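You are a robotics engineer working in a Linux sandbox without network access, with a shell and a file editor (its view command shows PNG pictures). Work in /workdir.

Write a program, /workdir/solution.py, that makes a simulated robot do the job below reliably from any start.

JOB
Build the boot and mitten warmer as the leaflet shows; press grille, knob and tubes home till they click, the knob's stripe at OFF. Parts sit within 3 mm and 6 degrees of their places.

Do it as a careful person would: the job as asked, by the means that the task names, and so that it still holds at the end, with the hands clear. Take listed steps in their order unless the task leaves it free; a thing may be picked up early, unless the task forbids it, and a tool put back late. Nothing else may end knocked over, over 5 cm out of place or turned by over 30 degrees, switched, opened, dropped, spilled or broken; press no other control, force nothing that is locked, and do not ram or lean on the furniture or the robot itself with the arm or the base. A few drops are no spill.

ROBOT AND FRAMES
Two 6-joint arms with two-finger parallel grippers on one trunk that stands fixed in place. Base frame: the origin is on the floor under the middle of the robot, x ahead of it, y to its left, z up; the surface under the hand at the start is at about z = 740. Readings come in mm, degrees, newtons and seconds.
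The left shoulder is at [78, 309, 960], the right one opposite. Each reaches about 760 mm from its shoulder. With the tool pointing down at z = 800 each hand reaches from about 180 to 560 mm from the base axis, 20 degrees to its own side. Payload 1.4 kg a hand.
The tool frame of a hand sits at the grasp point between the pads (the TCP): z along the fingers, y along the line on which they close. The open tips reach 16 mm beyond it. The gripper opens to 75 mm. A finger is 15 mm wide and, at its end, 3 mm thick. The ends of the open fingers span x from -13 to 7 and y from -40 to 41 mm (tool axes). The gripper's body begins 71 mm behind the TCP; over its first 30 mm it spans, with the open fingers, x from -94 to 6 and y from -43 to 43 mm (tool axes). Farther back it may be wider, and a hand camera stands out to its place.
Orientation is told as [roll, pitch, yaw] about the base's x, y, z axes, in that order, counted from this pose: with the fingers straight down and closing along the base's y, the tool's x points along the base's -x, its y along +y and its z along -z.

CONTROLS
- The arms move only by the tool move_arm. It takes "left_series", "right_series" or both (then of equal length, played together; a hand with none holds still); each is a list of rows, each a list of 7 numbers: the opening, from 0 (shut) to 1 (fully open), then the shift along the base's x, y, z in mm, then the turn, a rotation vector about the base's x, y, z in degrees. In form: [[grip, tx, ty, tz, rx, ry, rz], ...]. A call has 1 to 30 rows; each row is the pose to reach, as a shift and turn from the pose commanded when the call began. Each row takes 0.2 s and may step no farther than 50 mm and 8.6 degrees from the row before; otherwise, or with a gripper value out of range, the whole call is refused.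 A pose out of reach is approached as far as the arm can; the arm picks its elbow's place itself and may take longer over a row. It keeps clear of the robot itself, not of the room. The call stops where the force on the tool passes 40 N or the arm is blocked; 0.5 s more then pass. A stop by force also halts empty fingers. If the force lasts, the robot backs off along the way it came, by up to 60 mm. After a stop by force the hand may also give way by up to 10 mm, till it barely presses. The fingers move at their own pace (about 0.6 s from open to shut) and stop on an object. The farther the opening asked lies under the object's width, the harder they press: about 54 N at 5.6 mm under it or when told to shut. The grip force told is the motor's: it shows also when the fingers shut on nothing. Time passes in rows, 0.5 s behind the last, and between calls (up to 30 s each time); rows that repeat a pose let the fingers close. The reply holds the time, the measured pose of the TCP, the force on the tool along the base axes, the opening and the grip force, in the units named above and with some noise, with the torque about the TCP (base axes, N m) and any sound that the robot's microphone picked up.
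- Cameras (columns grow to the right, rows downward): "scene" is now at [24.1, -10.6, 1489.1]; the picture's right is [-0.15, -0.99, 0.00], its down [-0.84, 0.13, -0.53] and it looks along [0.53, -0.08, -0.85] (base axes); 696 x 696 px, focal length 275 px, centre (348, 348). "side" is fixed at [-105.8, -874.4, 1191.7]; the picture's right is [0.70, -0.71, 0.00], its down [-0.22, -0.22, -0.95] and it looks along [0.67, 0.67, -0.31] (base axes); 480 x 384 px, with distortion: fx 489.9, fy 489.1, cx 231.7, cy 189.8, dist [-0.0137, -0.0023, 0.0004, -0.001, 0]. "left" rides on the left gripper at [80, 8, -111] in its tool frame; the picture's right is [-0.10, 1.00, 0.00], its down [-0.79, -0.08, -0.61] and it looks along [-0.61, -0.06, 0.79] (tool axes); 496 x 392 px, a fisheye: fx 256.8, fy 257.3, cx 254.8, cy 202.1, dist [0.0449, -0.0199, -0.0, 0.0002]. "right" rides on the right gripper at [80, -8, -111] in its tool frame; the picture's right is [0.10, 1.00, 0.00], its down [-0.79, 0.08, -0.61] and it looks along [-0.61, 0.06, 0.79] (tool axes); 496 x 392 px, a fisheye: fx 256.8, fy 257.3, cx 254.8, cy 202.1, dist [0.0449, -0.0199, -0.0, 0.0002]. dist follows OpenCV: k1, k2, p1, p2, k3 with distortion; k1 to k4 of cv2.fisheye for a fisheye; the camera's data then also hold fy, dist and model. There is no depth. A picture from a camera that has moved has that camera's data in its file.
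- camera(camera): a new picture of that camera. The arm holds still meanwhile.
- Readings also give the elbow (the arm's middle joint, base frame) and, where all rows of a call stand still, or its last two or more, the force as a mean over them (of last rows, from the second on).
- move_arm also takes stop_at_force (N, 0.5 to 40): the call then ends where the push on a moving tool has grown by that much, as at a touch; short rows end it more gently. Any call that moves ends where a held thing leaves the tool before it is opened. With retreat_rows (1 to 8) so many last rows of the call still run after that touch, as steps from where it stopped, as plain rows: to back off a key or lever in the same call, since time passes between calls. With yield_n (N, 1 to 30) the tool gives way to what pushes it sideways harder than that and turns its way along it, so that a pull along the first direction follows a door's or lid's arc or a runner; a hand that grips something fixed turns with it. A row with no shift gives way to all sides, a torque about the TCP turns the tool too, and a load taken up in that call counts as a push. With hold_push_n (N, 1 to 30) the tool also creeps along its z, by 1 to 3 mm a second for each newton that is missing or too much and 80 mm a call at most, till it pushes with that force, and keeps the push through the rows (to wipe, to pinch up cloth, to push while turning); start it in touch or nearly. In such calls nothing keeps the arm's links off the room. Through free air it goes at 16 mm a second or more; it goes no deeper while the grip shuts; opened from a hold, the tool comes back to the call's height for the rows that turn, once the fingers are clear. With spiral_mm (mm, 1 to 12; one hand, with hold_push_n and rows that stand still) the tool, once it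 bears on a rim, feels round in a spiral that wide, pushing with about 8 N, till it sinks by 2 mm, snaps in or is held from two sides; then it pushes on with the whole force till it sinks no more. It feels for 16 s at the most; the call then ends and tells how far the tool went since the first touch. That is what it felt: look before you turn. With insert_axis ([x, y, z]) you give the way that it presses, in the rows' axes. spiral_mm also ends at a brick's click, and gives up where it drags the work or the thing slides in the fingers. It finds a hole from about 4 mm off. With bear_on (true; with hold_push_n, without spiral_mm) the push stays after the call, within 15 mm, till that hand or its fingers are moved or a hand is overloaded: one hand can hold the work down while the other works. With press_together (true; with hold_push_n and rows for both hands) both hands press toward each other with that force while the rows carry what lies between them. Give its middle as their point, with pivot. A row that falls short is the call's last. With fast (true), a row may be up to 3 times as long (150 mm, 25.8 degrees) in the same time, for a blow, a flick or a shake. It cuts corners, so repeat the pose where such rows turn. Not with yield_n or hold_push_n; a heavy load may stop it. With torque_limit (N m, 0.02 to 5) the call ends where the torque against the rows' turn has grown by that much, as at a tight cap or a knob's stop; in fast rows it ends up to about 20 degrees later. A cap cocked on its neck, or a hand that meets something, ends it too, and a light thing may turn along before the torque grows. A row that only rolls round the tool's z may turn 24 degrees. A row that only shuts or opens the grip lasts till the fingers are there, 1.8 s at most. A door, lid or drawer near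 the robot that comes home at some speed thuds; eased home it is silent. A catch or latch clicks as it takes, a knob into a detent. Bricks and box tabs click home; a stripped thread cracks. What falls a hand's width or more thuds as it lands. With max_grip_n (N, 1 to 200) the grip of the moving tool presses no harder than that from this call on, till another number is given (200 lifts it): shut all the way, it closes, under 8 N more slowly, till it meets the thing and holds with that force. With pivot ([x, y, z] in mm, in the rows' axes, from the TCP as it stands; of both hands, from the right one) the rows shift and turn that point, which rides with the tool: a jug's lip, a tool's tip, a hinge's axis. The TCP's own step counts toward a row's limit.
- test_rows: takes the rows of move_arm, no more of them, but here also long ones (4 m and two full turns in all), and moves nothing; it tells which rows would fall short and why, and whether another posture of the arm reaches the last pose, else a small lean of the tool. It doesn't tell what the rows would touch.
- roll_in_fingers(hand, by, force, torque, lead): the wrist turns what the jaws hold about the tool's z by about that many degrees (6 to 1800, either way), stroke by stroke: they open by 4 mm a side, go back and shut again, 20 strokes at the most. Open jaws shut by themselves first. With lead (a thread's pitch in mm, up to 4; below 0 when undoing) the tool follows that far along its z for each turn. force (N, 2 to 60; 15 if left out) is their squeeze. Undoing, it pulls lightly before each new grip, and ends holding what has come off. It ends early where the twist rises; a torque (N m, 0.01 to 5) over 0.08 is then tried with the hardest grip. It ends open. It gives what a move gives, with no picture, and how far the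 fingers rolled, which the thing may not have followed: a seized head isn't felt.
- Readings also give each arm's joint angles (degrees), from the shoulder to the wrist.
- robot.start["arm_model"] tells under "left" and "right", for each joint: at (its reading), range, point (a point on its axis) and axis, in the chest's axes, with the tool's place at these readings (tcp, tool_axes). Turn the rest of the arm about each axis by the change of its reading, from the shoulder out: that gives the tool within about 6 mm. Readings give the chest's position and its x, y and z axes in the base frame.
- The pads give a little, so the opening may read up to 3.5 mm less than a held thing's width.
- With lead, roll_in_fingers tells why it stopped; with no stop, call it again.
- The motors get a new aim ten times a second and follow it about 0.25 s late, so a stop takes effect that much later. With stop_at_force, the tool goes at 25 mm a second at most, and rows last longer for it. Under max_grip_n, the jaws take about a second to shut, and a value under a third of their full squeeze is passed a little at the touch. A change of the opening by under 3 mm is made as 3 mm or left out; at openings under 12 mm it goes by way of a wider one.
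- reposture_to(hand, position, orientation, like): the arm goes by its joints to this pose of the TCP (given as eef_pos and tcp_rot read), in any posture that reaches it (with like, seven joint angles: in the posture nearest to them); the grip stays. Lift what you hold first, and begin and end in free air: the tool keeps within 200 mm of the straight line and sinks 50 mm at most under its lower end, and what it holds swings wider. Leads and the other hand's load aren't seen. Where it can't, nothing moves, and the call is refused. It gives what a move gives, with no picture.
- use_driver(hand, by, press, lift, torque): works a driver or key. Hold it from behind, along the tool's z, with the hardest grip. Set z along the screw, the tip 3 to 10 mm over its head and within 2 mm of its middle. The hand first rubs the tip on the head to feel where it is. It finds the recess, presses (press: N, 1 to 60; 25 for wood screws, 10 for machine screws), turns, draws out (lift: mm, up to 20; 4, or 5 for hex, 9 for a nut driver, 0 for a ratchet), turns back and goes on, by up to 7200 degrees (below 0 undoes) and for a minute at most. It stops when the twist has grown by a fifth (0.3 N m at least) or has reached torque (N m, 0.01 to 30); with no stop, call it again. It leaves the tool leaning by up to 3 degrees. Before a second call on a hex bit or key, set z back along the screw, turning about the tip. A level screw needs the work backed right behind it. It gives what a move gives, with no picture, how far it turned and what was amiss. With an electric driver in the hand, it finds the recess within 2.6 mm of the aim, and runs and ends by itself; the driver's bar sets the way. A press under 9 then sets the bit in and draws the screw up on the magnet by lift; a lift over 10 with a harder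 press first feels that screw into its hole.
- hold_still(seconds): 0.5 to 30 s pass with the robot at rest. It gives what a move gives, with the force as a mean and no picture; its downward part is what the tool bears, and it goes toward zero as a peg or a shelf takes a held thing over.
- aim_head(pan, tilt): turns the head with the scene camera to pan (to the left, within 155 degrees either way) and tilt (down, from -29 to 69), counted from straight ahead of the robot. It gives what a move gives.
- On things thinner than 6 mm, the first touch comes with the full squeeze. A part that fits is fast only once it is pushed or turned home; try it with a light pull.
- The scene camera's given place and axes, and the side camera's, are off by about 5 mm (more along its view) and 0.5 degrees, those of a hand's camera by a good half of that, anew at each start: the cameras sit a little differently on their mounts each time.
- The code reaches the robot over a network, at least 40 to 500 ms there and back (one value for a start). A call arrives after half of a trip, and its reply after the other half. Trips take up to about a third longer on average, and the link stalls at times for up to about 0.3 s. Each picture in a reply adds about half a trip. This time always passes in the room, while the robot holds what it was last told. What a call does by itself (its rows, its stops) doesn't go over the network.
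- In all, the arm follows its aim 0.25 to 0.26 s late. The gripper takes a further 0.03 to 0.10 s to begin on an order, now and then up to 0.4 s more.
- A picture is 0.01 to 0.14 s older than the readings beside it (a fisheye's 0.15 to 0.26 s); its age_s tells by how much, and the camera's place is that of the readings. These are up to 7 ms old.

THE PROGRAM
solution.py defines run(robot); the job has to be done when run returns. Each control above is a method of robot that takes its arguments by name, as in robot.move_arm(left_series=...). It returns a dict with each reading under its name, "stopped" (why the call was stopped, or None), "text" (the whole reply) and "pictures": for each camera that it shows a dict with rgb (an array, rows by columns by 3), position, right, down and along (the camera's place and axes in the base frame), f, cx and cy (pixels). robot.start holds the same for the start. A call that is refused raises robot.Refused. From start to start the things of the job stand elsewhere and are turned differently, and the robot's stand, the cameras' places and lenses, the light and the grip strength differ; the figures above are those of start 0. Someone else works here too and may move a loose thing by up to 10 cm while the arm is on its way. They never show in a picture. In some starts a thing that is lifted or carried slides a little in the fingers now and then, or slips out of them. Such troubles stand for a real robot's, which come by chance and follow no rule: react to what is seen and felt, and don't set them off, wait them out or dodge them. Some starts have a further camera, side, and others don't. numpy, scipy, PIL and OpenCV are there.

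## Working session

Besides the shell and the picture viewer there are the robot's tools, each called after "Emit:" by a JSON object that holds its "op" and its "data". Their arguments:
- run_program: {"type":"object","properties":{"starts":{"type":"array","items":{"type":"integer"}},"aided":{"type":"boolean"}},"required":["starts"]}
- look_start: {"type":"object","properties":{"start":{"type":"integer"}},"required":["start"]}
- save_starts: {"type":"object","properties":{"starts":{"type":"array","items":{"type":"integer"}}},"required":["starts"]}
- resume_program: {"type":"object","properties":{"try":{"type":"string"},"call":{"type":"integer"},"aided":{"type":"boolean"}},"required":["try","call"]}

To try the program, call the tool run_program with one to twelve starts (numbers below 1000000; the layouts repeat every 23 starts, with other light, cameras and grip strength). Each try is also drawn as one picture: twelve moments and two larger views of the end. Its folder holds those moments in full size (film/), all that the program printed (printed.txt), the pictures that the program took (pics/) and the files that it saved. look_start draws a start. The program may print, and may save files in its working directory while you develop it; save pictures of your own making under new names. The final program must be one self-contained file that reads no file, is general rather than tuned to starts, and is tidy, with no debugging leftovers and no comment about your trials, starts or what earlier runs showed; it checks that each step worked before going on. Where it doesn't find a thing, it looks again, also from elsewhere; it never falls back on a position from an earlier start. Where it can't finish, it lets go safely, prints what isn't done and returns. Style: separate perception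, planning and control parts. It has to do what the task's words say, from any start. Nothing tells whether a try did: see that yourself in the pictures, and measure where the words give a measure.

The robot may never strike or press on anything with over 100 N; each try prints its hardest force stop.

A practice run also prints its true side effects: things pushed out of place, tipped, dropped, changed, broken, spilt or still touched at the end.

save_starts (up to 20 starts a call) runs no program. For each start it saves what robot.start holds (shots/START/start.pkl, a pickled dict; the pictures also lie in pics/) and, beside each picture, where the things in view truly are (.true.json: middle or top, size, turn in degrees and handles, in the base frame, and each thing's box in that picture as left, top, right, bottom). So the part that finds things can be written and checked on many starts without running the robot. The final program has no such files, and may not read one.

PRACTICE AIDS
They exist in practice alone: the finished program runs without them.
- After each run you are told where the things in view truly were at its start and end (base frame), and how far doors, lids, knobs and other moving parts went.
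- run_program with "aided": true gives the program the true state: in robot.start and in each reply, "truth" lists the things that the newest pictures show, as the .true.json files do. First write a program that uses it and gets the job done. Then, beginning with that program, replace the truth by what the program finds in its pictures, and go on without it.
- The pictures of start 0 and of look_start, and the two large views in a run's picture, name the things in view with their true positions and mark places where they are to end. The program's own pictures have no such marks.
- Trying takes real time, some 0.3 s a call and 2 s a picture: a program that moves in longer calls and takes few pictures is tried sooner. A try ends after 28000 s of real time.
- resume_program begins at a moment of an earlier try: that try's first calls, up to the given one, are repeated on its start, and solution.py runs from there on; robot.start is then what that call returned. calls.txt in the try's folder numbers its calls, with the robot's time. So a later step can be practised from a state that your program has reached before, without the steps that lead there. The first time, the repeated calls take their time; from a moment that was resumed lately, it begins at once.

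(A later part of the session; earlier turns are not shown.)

```bash
cd /workdir && cat src/c_kit.py src/d_calibration.py
```

```text
# ======================================================================================
# Model of the kit
# ======================================================================================

TABLE_HEIGHT = 740.0
TABLE = Solid(shift(700, 0, TABLE_HEIGHT - 100), (900, 1200, 100))
WORK_AREA = np.array([[180.0, -760.0], [1000.0, 760.0]])      # where things are looked for


class Shape:
    """A body made of convex pieces, each given by points whose hull it is."""

    def __init__(self, colour, hulls, seeds):
        self.colour, self.hulls = colour, hulls
        self.seeds = np.stack(grid([-seeds, 0, seeds], [-seeds, 0, seeds], 0), -1)

    def outwards(self, points, directions, eye):
        return unit(np.cross(points - eye, directions))

    def core(self, pose, outline):
        """Points that are seen well within the outline."""
        return (outline[::2] + origin(pose)) / 2

    def contours(self, pose, eye):
        """Like the outline, with any edges that show within it."""
        return self.outline(pose, eye)

    def outline(self, pose, eye, count=120):
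        """Points on the outline as an eye sees it, and its direction there, anticlockwise."""
        along = unit(origin(pose) - eye)
        across = unit(np.cross(along, [0.01, 1, 0.02]))
        axes = np.array([across, np.cross(across, along), along]).T

        def flatten(points):
            local = (points - eye) @ axes
            return local[:, :2] / np.maximum(local[:, 2:], 1)

        loops = []
        for hull in self.hulls:
            points = apply(pose, hull)
            order = cv2.convexHull(np.float32(1000 * flatten(points)), returnPoints=False)[:, 0]
            loops.append(points[np.r_[order, order[0]]])
        flats = [flatten(loop) for loop in loops]
        lengths = [np.r_[0, np.cumsum(np.linalg.norm(np.diff(f, axis=0), axis=1))] for f in flats]
        step = max(length[-1] for length in lengths) / count
        points, directions = [], []
        for loop, length in zip(loops, lengths):
            at = np.interp(np.arange(step / 2, length[-1], step), length, np.arange(len(loop)))
            k = at.astype(int)
            way = loop[k + 1] - loop[k]
            spots = loop[k] + (at - k)[:, None] * way
            outside = np.ones(len(k), bool)
            for other, flat in zip(loops, flats):
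                if other is not loop:
                    normals = unit(np.diff(flat, axis=0)[:, ::-1] * [1, -1])
                    beyond = ((flatten(spots)[:, None] - flat[:-1]) * normals).sum(-1).max(1)
                    outside &= beyond > step / 4
            points.append(spots[outside])
            directions.append(unit(way[outside]))
        return np.concatenate(points), np.concatenate(directions)


class Block(Shape):
    """A box that stands on the table, with its origin in the middle of its top."""

    def __init__(self, colour, size, clutter=0.0):
        self.half, self.clutter = np.array(size) / 2, clutter
        self.top = TABLE_HEIGHT + size[2]
        super().__init__(colour, [Solid(shift(0, 0, -self.half[2]), self.half).corners()], 20)

    def solids(self, pose):
        """The box, and a bar for the pegs or other clutter along its top."""
        box = Solid(pose @ shift(0, 0, -self.half[2]), self.half)
        bar = Solid(pose, (self.half[0] - 22, 13, self.clutter))
        return [box, bar] if self.clutter else [box]

    def stances(self):
        return shift(0, 0, self.top) @ turn(2, np.arange(0, 180, 5) * DEG)

    def on_table(self, pose):
        return shift(*origin(pose)[:2], self.top) @ turn(2, heading_of(pose))


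class Plate(Block):
    """A block that is known by the outline of its lid and of the holes (x, y, radius) in it."""

    def __init__(self, colour, size, lid, holes):
        super().__init__(colour, size)
        self.lid = lid
        corners = np.array([(1, -1, 0), (1, 1, 0), (-1, 1, 0), (-1, -1, 0)]) * self.half
        points, directions = [], []
        for a, b in zip(corners, np.roll(corners, -1, 0)):
            points.append(np.linspace(a, b, int(np.linalg.norm(b - a) / 5))[1:-1])
            directions.append(np.tile(unit(b - a), (len(points[-1]), 1)))
        self.outer_count = sum(map(len, points))
        for x, y, radius in holes:
            points.append([x, y, 0] + radius * spokes(40))
            directions.append(np.cross(spokes(40), UP))
        self.points, self.directions = np.concatenate(points), np.concatenate(directions)

    def outline(self, pose, eye, count=120):
        every = 1 if count > 100 else 4
        return apply(pose, self.points[::every]), self.directions[::every] @ pose[:3, :3].T

    def contours(self, pose, eye):
        """Where the lid's side shows, its lower edge counts; the upper one only if well apart."""
        way = apply(inverse(pose), [eye]) - self.points
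        ahead = (way * np.cross(self.directions, UP)).sum(1)
        lower = (ahead > 0) & (np.arange(len(way)) < self.outer_count)
        upper = ~lower | (self.lid * ahead > 0.05 * (way ** 2).sum(1))
        points = np.r_[self.points[upper], self.points[lower] - self.lid * UP]
        directions = np.r_[self.directions[upper], self.directions[lower]]
        return apply(pose, points), directions @ pose[:3, :3].T

    def outwards(self, points, directions, eye):
        return np.cross(directions, UP)

    def core(self, pose, outline):
        return apply(pose, np.c_[np.arange(-140, 141, 20), np.full(15, 5), np.zeros(15)])

    def stances(self):
        return shift(0, 0, self.top) @ turn(2, np.arange(0, 360, 5) * DEG)


class Tent(Shape):
    """A folded card that stands on the table, with its origin in the middle of its front."""

    def __init__(self, colour, width, height, lean):
        self.half, self.lean = np.array([0, width / 2, height / 2]), lean
        super().__init__(colour, [Solid(np.eye(4), self.half).corners()], 40)

    def solids(self, pose):
        return [Solid(pose @ shift(45, 0, 0), self.half + [52, 8, 8])]

    def stances(self):
        return (turn(2, np.arange(-45, 46, 3) * DEG)
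                @ shift(0, 0, TABLE_HEIGHT + self.half[2] * np.cos(self.lean)) @ turn(1, self.lean))


def turned_points(profile):
    """Points on rings about the z axis, one ring for each (radius, height)."""
    return np.concatenate([r * spokes(48) + z * UP for r, z in profile])


class Kind(Shape):
    """A turned part, its origin halfway up its axis.

    Each profile lists (radius, height) of a convex piece; `holds` are the heights at which
    the pads may take it, and `width` is its diameter there.
    """

    def __init__(self, name, colour, profiles, width, holds):
        self.name, self.width = name, width
        self.length = max(z for profile in profiles for _, z in profile)
        self.radius = max(r for profile in profiles for r, _ in profile)
        self.holds = np.array(holds) - self.length / 2
        self.profiles = [np.array(profile, float) - [0, self.length / 2] for profile in profiles]
        super().__init__(colour, [turned_points(profile) for profile in self.profiles], 5)

    def solids(self, pose):
        return [Solid(pose @ shift(0, 0, (p[0, 1] + p[-1, 1]) / 2),
                      (p[:, 0].max(), (p[-1, 1] - p[0, 1]) / 2)) for p in self.profiles]

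    def balls(self):
        """Centres and radii of balls that fill the part."""
        balls = []
        for profile in self.profiles:
            radius, low, high = profile[:, 0].max(), profile[0, 1], profile[-1, 1]
            r = min(radius, (high - low) / 2, 8)
            for z, a in zip(*grid(np.linspace(low + r, high - r, int((high - low) / 16) + 1),
                                  np.arange(8) * np.pi / 4)):
                balls.append(((radius - r) * np.cos(a), (radius - r) * np.sin(a), z, r))
        return np.array(balls)[:, :3], np.array(balls)[:, 3]

    def standing(self):
        return shift(0, 0, TABLE_HEIGHT + self.length / 2)

    def lying(self, headings):
        return shift(0, 0, TABLE_HEIGHT + self.radius) @ turn(2, headings) @ turn(1, np.pi / 2)

    def stances(self):
        """How the part is laid out at first, over the origin."""
        return self.standing()[None]

    def fallen_stances(self):
        return self.lying(np.arange(0, 360 if self.length > 2 * self.radius else 0, 10) * DEG)


class Tube(Kind):
    """Its ends look alike but for a small chamfer at the foot, and only the foot clicks."""

    BORE = 13.0
    SQUARE_END = ((15.7, 0), (15.7, 24))
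    FOOT = ((14.2, 0), (15.7, 3.3), (15.7, 24))

    def __init__(self, name, colour, length, holds):
        super().__init__(name, colour, [[(15.8, 0), (15.8, length)]], 31.5, holds)

    def stances(self):
        return shift(0, 0, 2) @ self.lying(np.arange(0, 180, 7.5) * DEG)

    def fallen_stances(self):
        return self.standing()[None]

    def contours(self, pose, eye):
        """The outline, the near mouth, and what shows of the far mouth through it."""
        points, directions = self.outline(pose, eye)
        eye = apply(inverse(pose), [eye])[0]
        if abs(eye[2]) < self.length / 2 + 0.25 * np.hypot(eye[0], eye[1]):
            return points, directions
        sense = np.sign(eye[2])
        near, far = (self.BORE * spokes(60) + end * self.length / 2 * UP for end in (sense, -sense))
        through = far + (eye - far) * self.length / (abs(eye[2]) + self.length / 2)
        shown = np.hypot(through[:, 0], through[:, 1]) < self.BORE - 1.5
        round_it = sense * np.cross(spokes(60), UP) @ pose[:3, :3].T
        return (np.concatenate([points, apply(pose, near), apply(pose, far[shown])]),
                np.concatenate([directions, round_it, round_it[shown]]))


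SPIGOT = [(11, 0), (12, 2), (12, 18)]
IMPELLER = Kind("impeller", "yellow", [[(21.8, 0), (21.8, 3), (18, 8)], [(6.8, 6), (6.8, 26)]],
                13, [20, 23])
GRILLE = Kind("grille", "teal", [[(22.5, 0), (24, 2), (24, 7)], [(27.7, 6.5), (27.7, 21)]],
              55, [13, 16, 18.5])
KNOB = Kind("knob", "red", [[(15.6, 0), (15.6, 17), (13.6, 19)]], 31, [11, 14, 16.5])
CARTRIDGE = Kind("cartridge", "dark", [[(11.6, 0), (12.85, 2), (12.85, 40)]], 25, [31, 34, 37])
SHORT_TUBE = Tube("short tube", "grey", 90, [45, 57, 69, 80])
LONG_TUBE = Tube("long tube", "dark", 135, [68, 84, 99, 113, 125])
MITTEN = Kind("mitten nozzle", "blue",
              [SPIGOT, [(17.2, 17.5), (17.4, 34), (14.2, 62), (12.5, 70), (9.4, 75), (4.5, 78)]],
              34, [28, 36, 44, 53])
BOOT = Kind("boot nozzle", "orange",
            [SPIGOT, [(16, 17.5), (19.7, 22), (22.3, 28), (22.9, 44), (21.1, 56), (17.2, 64),
                      (10.5, 67), (2, 68.6)]], 45, [34, 40, 46, 53])
TUBES = (SHORT_TUBE, LONG_TUBE)

WELL, SHAFT = (-95.0, -34.0), (105.0, -34.0)
CARTRIDGE_HOLES = [(-20.0, -34.0), (36.0, -34.0)]
MIDDLE_SOCKETS = [(-37.0, 38.0), (37.0, 38.0)]
OUTER_SOCKETS = [(-111.0, 38.0), (111.0, 38.0)]
BASE = Plate("white", (298, 147.8, 55), 20,
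             [(*WELL, 24.4)] + [(*hole, 13.05) for hole in CARTRIDGE_HOLES]
             + [(*hole, 15.9) for hole in MIDDLE_SOCKETS + OUTER_SOCKETS])
TUBE_BOARD = Block("pine", (250, 70, 12), clutter=14)
NOZZLE_RACK = Block("pine", (250, 70, 18))
LEAFLET = Tent("white", 420, 301, 30.5 * DEG)


@dataclass(eq=False)
class Seat:
    """The place of one part; heights count from the base's top."""
    kind: Kind
    spot: tuple
    bottom: float           # of the part when it is home
    depth: float            # how far it sinks from where it first can touch
    clicks: bool = False
    on: "Seat" = None       # the seat of the part that carries it
    recess: float = 0.0     # how far the fingertips may follow the part into the base

    def pose(self):
        """In the base's frame; the knob's stripe, its x axis, points to OFF."""
        return shift(*self.spot, self.bottom + self.kind.length / 2) @ turn(2, np.pi / 2)


def leaflet_steps():
    """The seats in the leaflet's order; those within one list may be filled in any order."""
    short = [Seat(SHORT_TUBE, spot, -20, 20, True) for spot in MIDDLE_SOCKETS]
    long = [Seat(LONG_TUBE, spot, -20, 20, True) for spot in OUTER_SOCKETS]
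    return [[Seat(IMPELLER, WELL, -20, 20, recess=14)],
            [Seat(GRILLE, WELL, -6, 6, True)],
            [Seat(KNOB, SHAFT, 1, 11, True)],
            [Seat(CARTRIDGE, spot, -20, 20) for spot in CARTRIDGE_HOLES],
            short, [Seat(MITTEN, tube.spot, 53, 17, on=tube) for tube in short],
            long, [Seat(BOOT, tube.spot, 98, 17, on=tube) for tube in long]]


@dataclass(eq=False)
class Thing:
    """One thing in the room; its pose is None while nobody knows where it is."""
    shape: Shape
    pose: np.ndarray = None
    doubt: np.ndarray = None        # the covariance of its pose, once measured from close by
    last_place: np.ndarray = None   # where it was before it was lost
    seat: Seat = None
    held: bool = False
    clicked: bool = False
    foot_odds: float = 0.0          # log odds that a tube's foot is where its pose has it

    def rest_at(self, pose, seat=None):
        self.pose, self.seat, self.doubt, self.held, self.clicked = pose, seat, None, False, False

    def weigh_ends(self, evidence):
        """Adds to the odds for a tube's foot, and turns its pose round if they go against it."""
        self.foot_odds += evidence
        if self.foot_odds < 0:
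            self.pose, self.foot_odds = self.pose @ turn(0, np.pi), -self.foot_odds

    def lose(self):
        if self.pose is not None:
            self.last_place = origin(self.pose)
        self.rest_at(None)


class World:
    """What is believed about the things on the table."""

    def __init__(self, steps):
        self.base = Thing(BASE)
        self.parts = [Thing(seat.kind) for step in steps for seat in step]
        self.fixtures = [Thing(LEAFLET), Thing(NOZZLE_RACK), Thing(TUBE_BOARD)]
        self.table_edge = None          # corners of the table top, anticlockwise

    def spots(self, area, step, inset=0.0):
        """A grid over an area (two corners) of the table, at height 0."""
        spots = np.stack(grid(*(np.arange(a, b + 1, step) for a, b in area.T), 0), -1)
        if self.table_edge is not None:
            for a, b in zip(self.table_edge, np.roll(self.table_edge, -1, 0)):
                spots = spots[(spots[:, :2] - a) @ unit([a[1] - b[1], b[0] - a[0]]) > inset]
        return spots

    def raised(self, spots):
        """The same spots, set on top of the base or the boards where these lie."""
        spots = spots.copy()
        for thing in self.known(self.parts):
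            if isinstance(thing.shape, Block):
                local = np.abs(apply(inverse(thing.pose), spots))
                spots[(local < thing.shape.half)[:, :2].all(1), 2] = thing.shape.top - TABLE_HEIGHT
        return spots

    def known(self, without=()):
        return [thing for thing in [self.base] + self.fixtures + self.parts
                if thing.pose is not None and thing not in without]

    def loose(self, kind=None):
        return [part for part in self.parts
                if part.seat is None and not part.held and kind in (None, part.shape)]

    def part_in(self, seat):
        return next((part for part in self.parts if seat and part.seat is seat), None)

    def riders(self, carrier):
        return [part for part in self.parts if part.seat and part.seat.on is carrier.seat]

    def solids(self, without=()):
        solids = [solid for thing in self.known(without) for solid in thing.shape.solids(thing.pose)]
        if self.base.pose is not None and not any(part.seat for part in self.parts if part.shape is KNOB):
            solids.append(Solid(self.base.pose @ shift(*SHAFT, 6), (3, 6)))
        return solids

    def place_base(self, pose):
        """Moves the base, and with it all that is built in."""
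        for part in self.parts:
            if part.seat:
                part.pose = pose @ inverse(self.base.pose) @ part.pose
        self.base.pose = pose

    def goal(self, seat):
        """The pose that a part is to have in a seat."""
        carrier = self.part_in(seat.on)
        if carrier is None:
            return self.base.pose @ seat.pose()
        return carrier.pose @ inverse(seat.on.pose()) @ seat.pose()


# ======================================================================================
# Calibration: where arms, cameras and base truly are
# ======================================================================================

def spread(mm, degrees):
    return np.sqrt(np.diag(variances(mm, degrees)))


class Calibration:
    """A Kalman filter for the errors of both arms and of the cameras, and for the base's pose.

    The world is the frame in which the table is level and the base stood where the head
    camera first saw it.  Methods that take a state `x` also take a stack of states.
    """

    ARM_ERRORS = {
        "mount": spread(9, 1.3),
        "offset": np.full(6, 2.0) * DEG,
        "sag": np.array([0, 0.05, 0.08, 0.15, 0.15, 0.15]) * DEG,         # per N m
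        "play": np.array([0.1, 0.02, 0.02, 0.05, 0.05, 0.05]) * DEG,
        "tool": spread(1.5, 0.3),
        "camera": spread(2.5, 0.35),
        "wander": spread(0.5, 0.12),               # what is left over, and changes with posture
    }
    USUAL_SAG = np.array([0, 0.04, 0.1, 0.2, 0.2, 0]) * DEG
    USUAL_PLAY = np.array([-0.13, 0, 0, 0, 0, 0]) * DEG

    def __init__(self):
        blocks = {(side, name): size for side in MIRROR for name, size in self.ARM_ERRORS.items()}
        blocks.update(scene=spread(6, 0.6), base=spread(0, 0))
        self.at = {key: slice(6 * k, 6 * k + 6) for k, key in enumerate(blocks)}
        self.x = np.zeros(6 * len(blocks))
        self.P = np.diag(np.concatenate(list(blocks.values())) ** 2)
        self.first_base = np.eye(4)
        self.last_posture = {side: np.zeros(6) for side in MIRROR}

    def error(self, key, x=None):
        return (self.x if x is None else x)[..., self.at[key]]

    def base(self, x=None):
        return displaced(self.first_base, self.error("base", x))

    def joint_errors(self, side, q, play, x=None):
        return (self.error((side, "offset"), x)
                + (self.error((side, "sag"), x) + self.USUAL_SAG) * gravity_torques(side, q)
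                + (self.error((side, "play"), x) + self.USUAL_PLAY) * play)

    def ends(self, side, x=None):
        """The corrections that come before and after the arm's nominal chain."""
        centre = shift(shoulder(side))
        return (centre @ twist(self.error((side, "mount"), x)) @ inverse(centre),
                twist(self.error((side, "tool"), x) + self.error((side, "wander"), x)))

    def tool(self, side, q, play=0, x=None):
        """The true pose of the tool for joint readings."""
        before, after = self.ends(side, x)
        return before @ forward(side, q + self.joint_errors(side, q, play, x)) @ after

    def joints(self, side, T, play=0):
        """The joint readings at which the tool truly has a pose."""
        before, after = self.ends(side)
        q = solve_joints(side, inverse(before) @ T @ inverse(after))
        return q - self.joint_errors(side, q, play)

    def link_balls(self, side, q):
        centres, radii = link_balls(side, q + self.joint_errors(side, q, 0))
        return apply(self.ends(side)[0], centres), radii

    def hand_camera(self, side, q, play, x=None):
        mount = nominal_camera(side) @ twist(self.error((side, "camera"), x))
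        return self.tool(side, q, play, x) @ mount

    def scene_camera(self, told, x=None):
        return told @ twist(self.error("scene", x))

    def doubt_base(self, mm, degrees):
        """Allows for the base having slid on the table."""
        self.P[self.at["base"], self.at["base"]] += variances((mm, mm, 0), (0, 0, degrees))

    def move_base(self, pose):
        """Takes the base to have been put down near a new pose."""
        self.first_base = pose
        self.x[self.at["base"]] = 0
        self.P[self.at["base"], :] = self.P[:, self.at["base"]] = 0

    def note_posture(self, side, q):
        """Forgets as much of the arm's wandering error as it has moved since the last picture."""
        kept = np.exp(-np.abs(q - self.last_posture[side]).max() / (20 * DEG))
        self.last_posture[side] = q
        at = self.at[side, "wander"]
        self.x[at] *= kept
        self.P[at, :] *= kept
        self.P[:, at] *= kept
        self.P[at, at] += (1 - kept ** 2) * np.diag(self.ARM_ERRORS["wander"] ** 2)

    def linearise(self, appears, x):
        """A predicted pose at state x, and how it changes with the state."""
        poses = appears(np.vstack([x, x + 1e-4 * np.eye(len(x))]))
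        return poses[0], difference(poses[0], poses[1:]).T / 1e-4

    def uncertainty(self, appears):
        H = self.linearise(appears, self.x)[1]
        return H @ self.P @ H.T

    def surprise(self, appears, seen, covariance):
        """By how many standard deviations a seen pose differs from what was expected."""
        expected, H = self.linearise(appears, self.x)
        miss = difference(expected, seen)
        return np.sqrt(miss @ np.linalg.solve(H @ self.P @ H.T + covariance, miss))

    def observe(self, appears, seen, covariance):
        """Takes in a seen pose, which the function `appears` predicts from the state."""
        x = self.x
        for _ in range(3):
            expected, H = self.linearise(appears, x)
            gain = self.P @ H.T @ np.linalg.inv(H @ self.P @ H.T + covariance)
            x = self.x + gain @ (difference(expected, seen) + H @ (x - self.x))
        kept = np.eye(len(x)) - gain @ H
        self.x, self.P = x, kept @ self.P @ kept.T + gain @ covariance @ gain.T
```

```bash
cd /workdir && cat src/e_vision.py
```

```text
# ======================================================================================
# Perception: what one picture shows
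# ======================================================================================

EDGE_BIAS = 0.4         # pixels by which blur may seem to grow or shrink a whole outline
TABLE_RGB = np.array([125.0, 97.0, 71.0])
COLOURS = {     # ranges of log lightness, log red/green and log blue/green, balanced on the table
    "white": [((5.0, 9), (-0.13, 0.12), (-0.13, 0.18))],
    "grey": [((4.47, 5.4), (-0.12, 0.11), (-0.12, 0.18))],
    "dark": [((0, 4.5), (-0.25, 0.12), (-0.15, 0.18)), ((0, 3.85), (-1, 0.3), (-1, 0.2)),
             ((0, 4.9), (-2, -0.1), (-2, -0.12))],
    "teal": [((0, 4.7), (-0.35, -0.045), (-0.2, 0.1))],
    "blue": [((0, 9), (-3, -0.22), (0.16, 3))],
    "red": [((0, 9), (0.45, 4), (-0.5, 0.2))],
    "orange": [((0, 9), (0.36, 0.9), (-4, -0.55))],
    "yellow": [((0, 9), (0.0, 0.34), (-4, -0.62))],
    "pine": [((4.72, 9), (0.1, 0.32), (-0.6, -0.3))],
    "table": [((4.1, 5.0), (0.13, 0.34), (-0.4, -0.15))],
}
COLOURS["drab"] = COLOURS["grey"] + COLOURS["dark"] + COLOURS["teal"]
SHADES = {"grey": "drab", "dark": "drab", "teal": "drab"}       # what their edges may look like


class View:
    """A picture with the pose of its camera; `hidden` marks where it shows nothing of use."""

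    def __init__(self, picture, pose):
        self.pose = pose
        self.rgb = cv2.GaussianBlur(np.float32(picture["rgb"]), (0, 0), 0.6)
        self.focal = np.array([picture["f"], picture.get("fy", picture["f"])], float)
        self.centre = np.array([picture["cx"], picture["cy"]], float)
        self.fisheye = picture["dist"] if picture.get("model") == "fisheye" else None
        self.hidden = np.ones(self.rgb.shape[:2], np.float32)
        self.hidden[3:-3, 3:-3] = 0
        if self.fisheye is not None:
            rows, columns = np.indices(self.hidden.shape)
            self.hidden[np.hypot(columns - self.centre[0], rows - self.centre[1]) > 268] = 1
        if self.fisheye is None:
            self.centre -= 0.5
        self.tones, self.warmth, self.likenesses = None, None, {}
        self.rims = np.zeros_like(self.hidden)          # marks the edges of the base's top
        self.shows_base = False

    @property
    def eye(self):
        return origin(self.pose)

    def pixels(self, points):
        local = (points - self.eye) @ self.pose[:3, :3]
        if self.fisheye is None:
            return self.centre + self.focal * local[..., :2] / np.maximum(local[..., 2:], 1)
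        off_axis = np.hypot(local[..., 0], local[..., 1]) + 1e-9
        angle = np.minimum(np.arctan2(off_axis, local[..., 2]), 1.5)
        bent = angle * np.polyval([*self.fisheye[::-1], 1], angle ** 2)
        return self.centre + self.focal * local[..., :2] * (bent / off_axis)[..., None]

    def sample(self, image, pixels):
        flat = np.float32(np.clip(pixels, -9, 2000)).reshape(-1, 2)
        padded = np.resize(flat, (len(flat) // 1000 + 1, 1000, 2))
        values = cv2.remap(image, padded, None, cv2.INTER_LINEAR, borderMode=cv2.BORDER_REPLICATE)
        return values.reshape(-1, *image.shape[2:])[:len(flat)].reshape(
            pixels.shape[:-1] + image.shape[2:])

    def pixel_size(self, point):
        """How many mm a pixel spans at a point."""
        return np.linalg.norm(point - self.eye) / self.focal[0]

    def cover(self, image, points, grown=2):
        """Marks the hull of some points in an image."""
        hull = cv2.convexHull(np.int32(np.round(np.clip(self.pixels(points), -3000, 3000))))
        cv2.fillConvexPoly(image, hull, 1)
        cv2.polylines(image, [hull], True, 1, 2 * grown + 1)

    def mark_rims(self, points, directions):
        ends = np.int32(np.round(self.pixels(points[:, None] + directions[:, None] * [[-2.5], [2.5]])))
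        cv2.polylines(self.rims, list(ends), False, 1, 3)

    def hide_balls(self, centres, radii):
        ahead = (centres - self.eye) @ self.pose[:3, 2]
        for pixel, depth, radius in zip(self.pixels(centres), ahead, radii):
            if depth > radius:
                size = int(self.focal[0] * radius / depth) + 2
                cv2.circle(self.hidden, tuple(int(v) for v in pixel), size, 1, -1)

    def table_colour(self, solids):
        """The colour of the bare table, or None if too little of it is in view."""
        points = np.stack(grid(np.arange(300, 720, 12), np.arange(-480, 480, 12), TABLE_HEIGHT), -1)
        colours = self.sample(self.rgb, self.pixels(points[self.sees(points, solids, 10)]))
        red, green, blue = colours.T
        colours = colours[(red > 1.1 * green) & (green > 1.1 * blue)]
        return np.median(colours, 0) if len(colours) > 150 else None

    def balance(self, table_colour):
        balanced = self.rgb * np.float32(TABLE_RGB / table_colour)
        self.warmth = balanced[..., 0] - balanced[..., 2]
        logs = np.log(balanced + 12)
        self.tones = (logs.mean(-1), logs[..., 0] - logs[..., 1], logs[..., 2] - logs[..., 1])

    def likeness(self, colour):
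        """An image of how well, from 0 to 1, each pixel matches a colour."""
        if colour not in self.likenesses:
            matches = [np.min([np.minimum(tone - low, high - tone) / blur for tone, (low, high), blur
                               in zip(self.tones, ranges, (0.25, 0.08, 0.08))], 0)
                       for ranges in COLOURS[colour]]
            self.likenesses[colour] = np.float32(np.clip(0.5 + np.max(matches, 0), 0, 1))
        return self.likenesses[colour]

    def trace(self, shape, pose, solids):
        """The points of a shape's contours that are in view, their pixels, their outward
        normals in the picture, and their share of all."""
        points, directions = shape.contours(pose, self.eye)
        seen = self.sees(points, solids)
        points, pixels = points[seen], self.pixels(points[seen])
        normals = unit(self.pixels(points + 0.1 * directions[seen]) - pixels)[:, ::-1] * [-1, 1]
        return points, pixels, normals, seen.mean()

    def sees(self, points, solids=(), margin=2.0):
        seen = self.sample(self.hidden, self.pixels(points)) < 0.01
        for solid in solids:
            outside = solid.distance(points) > margin
            seen &= ~np.where(outside, solid.hides(self.eye, points, margin),
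                              solid.hides(self.eye, points, -1.5))
        return seen


def filled(corners):
    """Corner points together with points on all the lines between them."""
    corners = np.array(corners, float)
    return np.linspace(corners[:, None], corners[None, :], 6).reshape(-1, 3)


class Fingers:
    """The fingers at some opening, as the camera on their hand sees them."""

    BACK_EDGE = np.array([(-13, 0.0, 8), (-45, 1.75, -30)])         # y counts out from the pad
    OUTER_EDGE = np.array([(5.6, 3.3, 13), (5.9, 7.5, -11.7), (6.3, 19.7, -42)])
    CORNERS = [(6, 0.3, 15.5), (-7, 0, 15.5), (-13, 0, 8), (-50, 2, -36), (-94, 4, -58),
               (6, 4, -68), (6, 2.5, 15.5), (6, 22, -47), (6, 23, -68), (-94, 23, -68)]

    def __init__(self, opening):
        self.opening = opening

    def placed(self, points, sign):
        return (np.array(points, float) + [0, self.opening / 2, 0]) * [1, sign, 1]

    def contours(self, pose, eye):
        points, directions = [], []
        for sign, (edge, sense) in itertools.product((-1, 1), ((self.BACK_EDGE, 1),
                                                               (self.OUTER_EDGE, -1))):
            line = apply(pose, self.placed(edge, sign))
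            for a, b in zip(line, line[1:]):
                points.append(np.linspace(a, b, 22)[1:-1])
                directions.append(np.tile(sense * sign * unit(b - a), (20, 1)))
        return np.concatenate(points), np.concatenate(directions)

    def hide(self, view, tool):
        hulls = [self.placed(self.CORNERS, -1), self.placed(self.CORNERS, 1),
                 np.stack(grid([-94, 6], [-45, 45], [-78, -64]), -1),
                 np.stack(grid([-75, -8], [-36, 36], [-190, -78]), -1)]
        for hull in hulls:
            view.cover(view.hidden, apply(tool, filled(hull)))


def find_edges(view, pixels, normals, reach, inside):
    """The offsets along their normals of edges near some pixels, and which of them are clear.

    `inside` names the colour within the outline, or is the step in colour that leads into it.
    """
    steps = np.arange(-reach - 1.5, reach + 1.6, 0.5)
    probes = pixels[:, None] + steps[:, None] * normals[:, None]
    colours = view.sample(view.rgb, probes)
    slopes = colours[:, :-2] - colours[:, 2:]
    steps, probes = steps[1:-1], probes[:, 1:-1]
    appeal = np.exp(-0.5 * (steps / reach) ** 2)
    if isinstance(inside, str):
        slopes = np.linalg.norm(slopes, axis=-1)
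        inner, outer = (view.sample(view.likeness(inside), probes + way * normals[:, None])
                        for way in (-2, 2))
        appeal = appeal * (0.15 + inner) * (1.25 - outer) * (1 - view.sample(view.rims, probes))
    else:
        slopes = slopes @ unit(inside)
    peaks = np.zeros(slopes.shape, bool)
    peaks[:, 2:-2] = slopes[:, 2:-2] >= np.maximum(slopes[:, 1:-3], slopes[:, 3:-1])
    scores = slopes * appeal * (peaks & (slopes > 6))
    best = scores.argmax(1).clip(2)
    before, peak, after = (slopes[np.arange(len(best)), best + k] for k in (-2, 0, 2))
    offsets = steps[best] + np.clip((before - after) / (2 * (before - 2 * peak + after) - 1e-6), -1, 1)
    free = view.sample(view.hidden, pixels + offsets[:, None] * normals) < 0.01
    return offsets, (scores.max(1, initial=0) > 0.5) & free


@dataclass
class Fit:
    pose: np.ndarray
    covariance: np.ndarray
    support: float          # the share of the visible outline that lies on an edge
    visible: float          # the share of the outline that is in view


def fit_pose(views, shape, start, prior, solids=(), reaches=(6, 4, 2, 2), contrast=None,
             expected=None):
    """Fits a shape's outline to the edges in some views.

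    `prior` is the covariance of its pose about the expected one, by default about the start.
    """
    pose, expected = start, start if expected is None else expected
    trust = np.diag(np.full(7, EDGE_BIAS ** -2))
    trust[:6, :6] = np.linalg.inv(prior + variances(1e-3, 1e-4))
    for reach in reaches:
        slopes, offsets, shown, visible = [], [], 0, 0
        for view in views:
            points, pixels, normals, share = view.trace(shape, pose, solids)
            shown, visible = shown + len(points), visible + share / len(views)
            offset, clear = find_edges(view, pixels, normals, reach,
                                       SHADES.get(shape.colour, shape.colour) if contrast is None
                                       else contrast)
            moved = view.pixels(points[:, None] + 0.1 * np.eye(3)) - pixels[:, None]
            slope = (moved * normals[:, None]).sum(-1) / 0.1
            turning = np.cross(points - origin(pose), slope)
            slopes.append(np.c_[slope, turning, np.ones(len(slope))][clear])
            offsets.append(offset[clear])
        slopes, offsets = np.concatenate(slopes), np.concatenate(offsets)
        step, pull = np.zeros(7), trust[:, :6] @ difference(pose, expected)
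        for scale in reach * np.array([1, 0.5, 0.3, 0.2, 0.2]):
            weights = 1 / (1 + ((offsets - slopes @ step) / scale) ** 2) / 0.7 ** 2
            information = slopes.T @ (weights[:, None] * slopes) + trust
            step = np.linalg.solve(information, slopes.T @ (weights * offsets) + pull)
        pose = displaced(pose, step[:6])
    support = (np.abs(offsets - slopes @ step) < 0.9).sum() / max(shown, 1)
    return Fit(pose, np.linalg.inv(information)[:6, :6], support, visible)


def edge_scores(view, shape, pose, changes, solids):
    """How well a shape's contours lie on edges after each of many small changes to its pose."""
    points, _, normals, _ = view.trace(shape, pose, solids)
    pixels = view.pixels(apply(displaced(pose, changes) @ inverse(pose), points[::2]))
    inner, outer = pixels - 1.7 * normals[::2], pixels + 1.7 * normals[::2]
    a, b = view.sample(view.rgb, inner), view.sample(view.rgb, outer)
    steps = np.minimum(np.linalg.norm(a - b, axis=-1) / (0.1 * (a + b).mean(-1) + 16), 1)
    like = view.likeness(SHADES.get(shape.colour, shape.colour))
    steps *= 0.7 + 0.3 * (view.sample(like, inner) - view.sample(like, outer))
    return (steps * (1 - view.sample(np.maximum(view.hidden, view.rims), pixels))).sum(1)


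def fit_widely(views, shape, start, prior, solids=()):
    """Like `fit_pose`, from the most promising of many poses that the prior allows."""
    random = np.random.default_rng(0)
    values, vectors = np.linalg.eigh(prior)
    scale = (vectors * np.sqrt(values.clip(0))).T
    draws, starts = np.zeros((1, 6)), [start]
    for scatter, count in ((1.2, 2400), (0.3, 1200), (0.1, 600)):
        draws = np.resize(draws, (count, 6)) + scatter * random.normal(size=(count, 6))
        scores = sum(edge_scores(view, shape, start, draws @ scale, solids) for view in views)
        draws = draws[np.argsort(-scores)[:count // 30]]
        starts += list(displaced(start, draws[:2] @ scale))
    fits = [fit_pose(views, shape, pose, prior, solids, (3, 2, 2), expected=start) for pose in starts]
    trust = np.linalg.inv(prior + variances(0.5, 0.5))

    def merit(fit):
        change = difference(start, fit.pose)
        return fit.support - 0.008 * change @ trust @ change

    return max(fits, key=merit)


def fit_near_or_far(view, shape, pose, near, far, solids=()):
    """Fits within a tight prior, unless a wide one allows a clearly better fit."""
    fit = fit_pose([view], shape, pose, near, solids, (5, 3, 2, 2))
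    if fit.support < 0.75:
        wide = fit_widely([view], shape, pose, far, solids)
        if wide.support > fit.support + 0.15:
            return wide
    return fit


def silhouette(pixels, size, blur):
    """An image of the hull of some pixels, blurred as the camera would."""
    fine = np.zeros(size[::-1] * 6, np.uint8)
    cv2.fillConvexPoly(fine, cv2.convexHull(np.int32(16 * (6 * pixels + 2.5))), 1, cv2.LINE_8, 4)
    image = cv2.resize(np.float32(fine), tuple(size), interpolation=cv2.INTER_AREA)
    return cv2.GaussianBlur(image, (0, 0), blur)


def measure_chamfer(view, end):
    """How chamfered a tube's end is, from -0.5 for square to 0.5 for a foot, and its variance.

    The tube, which is less warm in colour than the wood behind it, runs along the pose's z.
    """
    def filled_in(where):
        weights = np.float32(where & free)
        return (cv2.GaussianBlur(warmth * weights, (0, 0), 2.5)
                / (cv2.GaussianBlur(weights, (0, 0), 2.5) + 1e-6))

    hulls = [view.pixels(apply(end, turned_points(p))) for p in (Tube.SQUARE_END, Tube.FOOT)]
    corner = np.floor(hulls[0].min(0) - 12)
    size = (hulls[0].max(0) + 12 - corner).astype(int)
    pixels = corner + np.moveaxis(np.indices(size[::-1])[::-1], 0, -1)
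    warmth, free = view.sample(view.warmth, pixels), view.sample(view.hidden, pixels) < 0.01
    tip, back = view.pixels(apply(end, [0 * UP, 10 * UP]))
    trust = np.diag(np.array([2, 3, 3, 0.4, 0.4]) ** -2)
    for _ in range(4):
        square, foot = (silhouette(hull - corner, size, 1.6) for hull in hulls)
        behind = filled_in(square < 0.03)
        contrast = behind - filled_in(foot > 0.97)
        band = (square > 0.03) & (foot < 0.97) & free & (contrast > 8)
        band &= (pixels - back) @ (back - tip) < 0
        if band.sum() < 60:
            return 0.0, 9.0
        model, contrast = (square + foot) / 2, contrast[band]
        misses = (behind - warmth)[band] / contrast - model[band]
        down, right = np.gradient(model)
        slopes = np.stack([foot - square, -right, -down, np.hypot(right, down),
                           cv2.Laplacian(model, -1)], -1)[band]
        step, noise = np.zeros(5), 0.03 ** 2 + (2 / contrast) ** 2
        for _ in range(4):
            weights = 1 / (3 * noise + 1.5 * (misses - slopes @ step) ** 2)
            information = slopes.T @ (weights[:, None] * slopes) + trust
            step = np.linalg.solve(information, slopes.T @ (weights * misses))
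        hulls = [hull + step[1:3] for hull in hulls]
    return step[0], np.linalg.inv(information)[0, 0]


def foot_evidence(view, tube, pose):
    """The log odds, by one view, that a tube's foot is where its pose has it."""
    ends = pose @ turn(0, [0, np.pi]) @ shift(0, 0, -tube.length / 2)
    (foot, foot_variance), (top, top_variance) = (measure_chamfer(view, end) for end in ends)
    return 1.4 * np.clip(foot - top, -0.9, 0.9) / (0.05 + 3 * (foot_variance + top_variance))


def match(view, shape, stance, shifts, blocked, slack):
    """How well a shape's colour fills its outline and ends there, for several shifts of a pose.

    Returns scores, of which 1 is the best, and the shares of the outline that are in view.
    """
    points, directions = shape.outline(stance, view.eye, 40)
    band = slack + view.pixel_size(origin(stance))
    outwards = band * shape.outwards(points, directions, view.eye)
    probes = np.concatenate([points + outwards, points - outwards, shape.core(stance, points)])
    pixels = view.pixels(probes + shifts[:, None])
    like, free = view.sample(view.likeness(shape.colour), pixels), 1 - view.sample(blocked, pixels)
    n = len(points)
    outside = (like * free)[:, :n].sum(1) / (free[:, :n].sum(1) + 0.05 * n)
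    inside = (like * free)[:, n:].sum(1) / (free[:, n:].sum(1) + 0.05 * n)
    return inside - outside, np.minimum(free[:, :n].mean(1), free[:, n:].mean(1))


def search(view, shape, stances, spots, blocked, step):
    """The best score and pose of a shape at spots a step apart, in stances given at the origin."""
    seeds = view.pixels(spots[:, None] + origin(stances[0]) + shape.seeds)
    coloured = view.sample(view.likeness(shape.colour) * (1 - blocked), seeds)
    spots = spots[coloured.mean(1) > 0.3]
    cells = np.unique(np.round(spots / 120), axis=0, return_inverse=True)[1].ravel()
    best = (0.0, None)
    for cell, stance in itertools.product(np.unique(cells), stances):
        here = spots[cells == cell]
        middle = here.mean(0)
        scores, shown = match(view, shape, shift(middle) @ stance, here - middle, blocked, step / 2)
        scores = scores * np.clip(shown / 0.6, 0, 1)
        if scores.max() > best[0]:
            best = (scores.max(), shift(here[scores.argmax()]) @ stance)
    return best
```

```bash
cd /workdir && cat src/f_perception.py
```

```text
# ======================================================================================
# Perception: keeping the world model up to date
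# ======================================================================================

BRIGHT_INSIDE = np.ones(3)


def area_around(point, reach):
    return np.array([point[:2] - reach, point[:2] + reach]).clip(*WORK_AREA)


def read_stripe(view, pose):
    """The knob's pose turned so that its x axis runs along the stripe; None if none is seen."""
    def paleness(frames, x, y):
        points = apply(frames, np.stack(grid(x, y, KNOB.length / 2 + 0.5), -1))
        pixels = view.pixels(points)
        return view.sample(view.rgb, pixels)[..., 1:].mean(-1) * (1 - view.sample(view.hidden, pixels))

    guesses = pose @ turn(2, np.arange(0, 360, 3) * DEG)
    profile = paleness(guesses, np.arange(5.0, 12.5), [-0.7, 0.7]).mean(1)
    usual = np.median(profile)
    if profile.max() < 1.25 * usual + 10:
        return None
    pose = guesses[profile.argmax()]
    along, across = np.arange(4.0, 12.1), np.arange(-3.6, 3.7, 0.3)
    noise = 0.5 * view.pixel_size(origin(pose))
    for _ in range(2):
        pale = paleness(pose, along, across).reshape(len(along), -1) - usual
        pale = (pale - 0.3 * pale.max(1, keepdims=True)).clip(0) + 1e-6
        weights = np.r_[np.minimum(2 * pale.max(1) / pale.max(), 1) / noise, 1 / 0.8]
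        middles = np.r_[pale @ across / pale.sum(1), 0]
        pose = pose @ turn(2, np.arctan(np.polyfit(np.r_[along, 0], middles, 1, w=weights)[0]))
    return pose


def leeway(shape, pose):
    """The covariance of a thing's pose as found from afar, given the ways in which it can lie."""
    if shape is LEAFLET:
        return variances((15, 15, 1), (0, 1, 4))
    if isinstance(shape, Block):
        return carried_over(variances((20, 6, 0.7), (0, 0, 4)), pose, origin(pose))
    if np.abs(pose[2, 2]) > 0.9:
        return variances((6, 6, 1.5), (0.3, 0.3, 0))
    along = np.r_[0, 0, 0, pose[:3, 2]]
    kept = np.eye(6) - np.outer(along, along)
    return kept @ variances((6, 6, 4), (5, 5, 6)) @ kept


class Perception:
    GOOD_MATCH = 0.4

    def __init__(self, robot, arms, world, calibration):
        self.robot, self.arms, self.world, self.calibration = robot, arms, world, calibration
        self.table_colours = {name: [] for name in ("scene", *MIRROR)}
        self.finger_looks = dict.fromkeys(MIRROR, 0)
        self.decoys = []            # shapes and poses that proved to be something else

    # ---- taking pictures ----

    def look(self, name):
        """A new view from a camera, calibrated on the base where that shows in it."""
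        picture = self.robot.camera(camera=name)["pictures"][name]
        if name == "scene":
            told = shift(picture["position"])
            axes = np.array([picture["right"], picture["down"], picture["along"]]).T
            told[:3, :3] = Rotation.from_matrix(axes).as_matrix()
            camera = partial(self.calibration.scene_camera, told)
        else:
            arm = self.arms[name]
            self.calibration.note_posture(name, arm.q)
            camera = partial(self.calibration.hand_camera, name, arm.q, arm.play)
        view = View(picture, camera())
        if name in MIRROR and self.finger_looks[name] < 3:
            self.calibrate_on_fingers(view, camera, self.arms[name])
        self.hide_arms(view, name)
        colours = self.table_colours[name]
        seen = view.table_colour(self.world.solids())
        if seen is not None:
            colours.append(seen)
        view.balance(np.median(colours, 0) if colours else TABLE_RGB)
        view.shows_base = self.calibrate_on_base(view, camera, name)
        if view.shows_base and name in MIRROR:
            view.mark_rims(*BASE.contours(self.world.base.pose, view.eye))
        return view

    def hide_arms(self, view, name):
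        for side, arm in self.arms.items():
            if side == name:
                Fingers(arm.width).hide(view, arm.tool())
            else:
                centres, radii = self.calibration.link_balls(side, arm.q)
                view.hide_balls(centres, radii + 15)
                centres, radii = hand_balls(side, arm.width)
                view.hide_balls(apply(arm.tool(), centres), radii + 12)

    def calibrate_on_fingers(self, view, camera, arm):
        def appears(x):
            tool = self.calibration.tool(arm.side, arm.q, arm.play, x)
            return view.pose @ inverse(camera(x)) @ tool

        fit = fit_pose([view], Fingers(arm.width), arm.tool(), variances(5, 0.6),
                       reaches=(9, 6, 4, 2, 2), contrast=-BRIGHT_INSIDE)
        if fit.support > 0.6:
            self.calibration.observe(appears, fit.pose, fit.covariance + variances(0.3, 0.2))
            self.finger_looks[arm.side] += 1
            view.pose = camera()

    def calibrate_on_base(self, view, camera, name):
        """Corrects the calibration by how the base appears; tells whether it was seen."""
        def appears(x):
            return view.pose @ inverse(camera(x)) @ self.calibration.base(x)

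        def fit_base():
            start = self.world.base.pose
            doubt = self.calibration.uncertainty(appears)
            rough = np.trace(doubt[3:, 3:]) > (1.5 * DEG) ** 2 and name in MIRROR
            if rough:
                start = self.turned_to_fit(view, start, origin(self.arms[name].tool()))
            return fit_pose([view], BASE, start, 9 * doubt + variances(3, 0.5),
                            self.world.solids([self.world.base]), (7, 5, 3, 2, 2), BRIGHT_INSIDE)

        fit = None
        if self.world.base.pose is not None:
            points = BASE.outline(self.world.base.pose, view.eye)[0]
            steepness = unit(view.eye - origin(self.world.base.pose))[2]
            if view.sees(points, self.world.solids([self.world.base])).mean() < 0.2 or steepness < 0.2:
                return False
            fit = fit_base()
        if fit is None or fit.support < 0.5:
            if not self.find_base(view):
                return False
            fit = fit_base()
            if fit.support < 0.5:
                return False
        covariance = fit.covariance + variances(0.1, 0.03)
        if self.calibration.surprise(appears, fit.pose, covariance) > 7:
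            self.calibration.doubt_base(10, 2)
        self.calibration.observe(appears, fit.pose, covariance)
        self.world.place_base(self.calibration.base())
        view.pose = camera()
        return True

    @staticmethod
    def turned_to_fit(view, pose, pivot):
        """The base's pose, turned about the hand until its outline lies on the white plate."""
        light = cv2.GaussianBlur(view.rgb.min(2), (0, 0), 2)
        for span, step in ((7.5, 1.5), (1.5, 0.5)):
            angles = np.arange(-span, span + 0.1, step) * DEG
            turns = twist(np.stack(grid(0, 0, 0, angles, angles, angles), -1))
            poses = shift(pivot) @ turns @ shift(-pivot) @ pose
            outwards = 3 * np.cross(BASE.directions, UP)
            inner, outer = (view.pixels(apply(poses, (BASE.points + way)[::3]))
                            for way in (-outwards, outwards))
            free = (1 - view.sample(view.hidden, inner)) * (1 - view.sample(view.hidden, outer))
            steps = np.clip(view.sample(light, inner) - view.sample(light, outer), -40, 40)
            pose = poses[(steps * free).sum(1).argmax()]
        return pose

    def find_base(self, view):
        last = self.world.base.pose
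        area = WORK_AREA if last is None else area_around(origin(last), 130)
        stances = BASE.stances()
        if last is not None:
            stances = stances[np.abs(wrap(heading_of(stances) - heading_of(last))) < 60 * DEG]
        score, pose = search(view, BASE, stances, self.world.spots(area, 8), view.hidden, 8)
        if score < self.GOOD_MATCH:
            return False
        fit = fit_pose([view], BASE, pose, variances((10, 10, 0), (0, 0, 5)),
                       reaches=(8, 5, 3, 2, 2), contrast=BRIGHT_INSIDE)
        if fit.support < 0.45:
            return False
        self.calibration.move_base(BASE.on_table(fit.pose))
        if last is not None:
            self.calibration.doubt_base(15, 3)
        self.world.place_base(self.calibration.base())
        return True

    # ---- loose things ----

    def find_table(self, view):
        spots = np.stack(np.meshgrid(*(np.arange(a, b, 5) for a, b in WORK_AREA.T), TABLE_HEIGHT), -1)
        wood = view.sample(view.likeness("table") * (1 - view.hidden), view.pixels(spots[:, :, 0]))
        wood = cv2.morphologyEx(np.uint8(wood > 0.6), cv2.MORPH_OPEN, np.ones((7, 7)))
        _, labels, stats, _ = cv2.connectedComponentsWithStats(wood)
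        large = 1 + np.flatnonzero(stats[1:, cv2.CC_STAT_AREA] > 1000)
        points = np.float32(spots[np.isin(labels, large)][:, 0, :2])
        if len(points):
            self.world.table_edge = cv2.approxPolyDP(cv2.convexHull(points), 6, True)[:, 0]

    def claimed(self, view, thing):
        """An image that marks what is hidden or is known to show something else."""
        blocked = view.hidden.copy()
        others = [(other.shape, other.pose) for other in self.world.known([thing])
                  if isinstance(thing.shape, Block) or other.shape not in (TUBE_BOARD, NOZZLE_RACK)]
        decoys = [decoy for decoy in self.decoys if decoy[0] is thing.shape and thing.pose is None]
        for shape, pose in others + decoys:
            for hull in shape.hulls:
                view.cover(blocked, apply(pose, hull if len(hull) > 8 else filled(hull)), 1)
        return blocked

    def is_there(self, view, thing):
        """Whether a thing still is where it is believed to be; None if the view cannot tell."""
        shifts = np.stack(grid(np.arange(-8, 9, 2.0), np.arange(-8, 9, 2.0), 0), -1)
        if view.sees(origin(thing.pose)[None] + thing.shape.seeds).mean() < 0.5:
            return None
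        scores, shown = match(view, thing.shape, thing.pose, shifts, self.claimed(view, thing), 1)
        if shown[len(shown) // 2] < 0.6:
            return True if scores.max() > self.GOOD_MATCH else None
        return bool(scores.max() > 0.25)

    def find(self, view, thing, area, fallen=False):
        """Searches an area for a thing, also for it fallen over; tells whether it was found."""
        shape, is_part = thing.shape, isinstance(thing.shape, Kind)
        step = 8 if not is_part else 4 if shape in TUBES else 2.5
        spots = self.world.spots(area, step, 8)
        if view.fisheye is not None:
            spots = spots[np.linalg.norm(spots + TABLE_HEIGHT * UP - view.eye, axis=1) < 480]
        blocked = self.claimed(view, thing)
        score, pose = search(view, shape, shape.stances(), spots, blocked, step)
        if is_part and fallen and len(shape.fallen_stances()):
            other = search(view, shape, shape.fallen_stances(), self.world.raised(spots), blocked, step)
            score, pose = other if other[0] > score + 0.03 else (score, pose)
        if score < (0.25 if isinstance(shape, Block) else self.GOOD_MATCH):
            return False
        if isinstance(shape, Block):
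            pose = fit_widely([view], shape, pose, leeway(shape, pose), self.world.solids([thing])).pose
        elif view.fisheye is None:
            level = np.diag([1, 1, 0.3, 0.3, 0.3, 1] if is_part else np.ones(6))
            pose = fit_pose([view], shape, pose, level @ leeway(shape, pose) @ level,
                            self.world.solids([thing]), (3, 2, 2)).pose
        turned = read_stripe(view, pose) if shape is KNOB else None
        thing.rest_at(pose if turned is None else turned)
        thing.foot_odds = 0.0
        return True

    def take_stock(self, view, fallen=False):
        """Checks the loose things that a view shows, and searches it for moved and lost ones."""
        order = (LEAFLET, IMPELLER, KNOB, MITTEN, BOOT, GRILLE, SHORT_TUBE, LONG_TUBE, CARTRIDGE,
                 NOZZLE_RACK, TUBE_BOARD)
        things = sorted(self.world.fixtures + self.world.loose(), key=lambda t: order.index(t.shape))
        from_afar = view.fisheye is None
        moved = {thing: thing.pose for thing in things if thing.pose is not None
                 and (from_afar or np.linalg.norm(origin(thing.pose) - view.eye) < 380)
                 and self.is_there(view, thing) is False}
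        for thing in moved:
            thing.pose = None
        for thing in things:
            if thing in moved:
                if not self.find(view, thing, area_around(origin(moved[thing]), 130), True):
                    thing.pose = moved[thing]
            elif thing.pose is None and (from_afar or isinstance(thing.shape, Kind)):
                nearby = thing.last_place is not None and self.find(
                    view, thing, area_around(thing.last_place, 150), True)
                if not nearby:
                    self.find(view, thing, WORK_AREA, fallen)
        if from_afar:
            self.tell_boards_apart()

    def tell_boards_apart(self):
        """The two boards look alike from afar; the tubes' one is the one nearer to them."""
        boards = [thing for thing in self.world.fixtures if thing.shape is not LEAFLET]
        tubes = [origin(part.pose) for part in self.world.loose()
                 if part.shape in TUBES and part.pose is not None]
        if len(tubes) == 4 and all(board.pose is not None for board in boards):
            boards.sort(key=lambda board: np.linalg.norm(origin(board.pose) - np.mean(tubes, 0)))
            for board, shape in zip(boards, (TUBE_BOARD, NOZZLE_RACK)):
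                board.pose, board.shape = shape.on_table(board.pose), shape

    def measure(self, view, thing):
        """Measures a loose thing from close by; tells whether it is there, None if hidden."""
        solids, wide = self.world.solids([thing]), leeway(thing.shape, thing.pose)
        if view.trace(thing.shape, thing.pose, solids)[3] < 0.3:
            return None
        if thing.doubt is None:
            fit = fit_widely([view], thing.shape, thing.pose, wide, solids)
        else:
            fit = fit_near_or_far(view, thing.shape, thing.pose, thing.doubt, wide, solids)
        pose = read_stripe(view, fit.pose) if thing.shape is KNOB else fit.pose
        if fit.support < 0.45 or pose is None:
            return False
        if isinstance(thing.shape, Block):
            thing.pose = thing.shape.on_table(pose)
            return True
        thing.pose = pose if thing.shape is KNOB else spun_like(pose, thing.pose)
        thing.doubt = 4 * fit.covariance + variances(1.5 * view.pixel_size(origin(pose)), 0.4)
        return True

    def study(self, view, part):
        """Measures a part, searching the view if it has moved, and then the things next to it."""
        self.take_stock(view)
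        if not self.measure(view, part):
            believed, gone = part.pose, self.is_there(view, part) is False
            part.lose()
            if not (self.find(view, part, area_around(part.last_place, 130), True)
                    and self.measure(view, part)):
                if gone:
                    self.decoys.append((part.shape, believed))
                part.pose = None if gone else believed
                return False
        for thing in self.world.loose() + self.world.fixtures:
            if thing is not part and thing.pose is not None and thing.shape is not LEAFLET:
                if min(solid.distance(origin(part.pose))
                       for solid in thing.shape.solids(thing.pose)) < 110:
                    self.measure(view, thing)
        return True

    # ---- parts in the hand and on the base ----

    def measure_held(self, view, part, tool, grasp):
        """The tool's pose in the frame of the part that it holds; None if the part is not seen."""
        pose = tool @ inverse(grasp)
        near, far = (carried_over(variances((mm, 0.6, mm), (0.7, degrees, 0.7)), tool @ shift(PINCH),
                                  origin(pose)) for mm, degrees in ((1.3, 1.5), (6, 7)))
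        fit = fit_near_or_far(view, part.shape, pose, near, far)
        if fit.support < 0.45:
            return None
        pose = spun_like(fit.pose, pose)
        turned = read_stripe(view, pose) if part.shape is KNOB else None
        return inverse(pose if turned is None else turned) @ tool

    def measure_seated(self, view, part):
        """Measures a built-in part; tells whether it is in its seat, None if the view cannot."""
        goal = spun_like(self.world.goal(part.seat), part.pose)
        solids = self.world.solids([part])
        lean = 2.5 if part.shape in TUBES and not part.clicked else 0.5
        prior = carried_over(variances((0.6, 0.6, 0.3 if part.clicked else 1.0), (lean, lean, 0)),
                             goal @ shift(0, 0, -part.shape.length / 2), origin(goal))
        fit = fit_pose([view], part.shape, goal, prior, solids, (5, 3, 2, 2))
        if fit.visible < 0.2:
            return None
        points, pixels, normals, _ = view.trace(part.shape, fit.pose, solids)
        colour = view.likeness(SHADES.get(part.shape.colour, part.shape.colour))
        if fit.support < 0.4 or view.sample(colour, pixels - 3 * normals).mean() < 0.5:
            return False
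        if part.shape in TUBES:
            part.pose = spun_like(fit.pose, part.pose)
        return True
```

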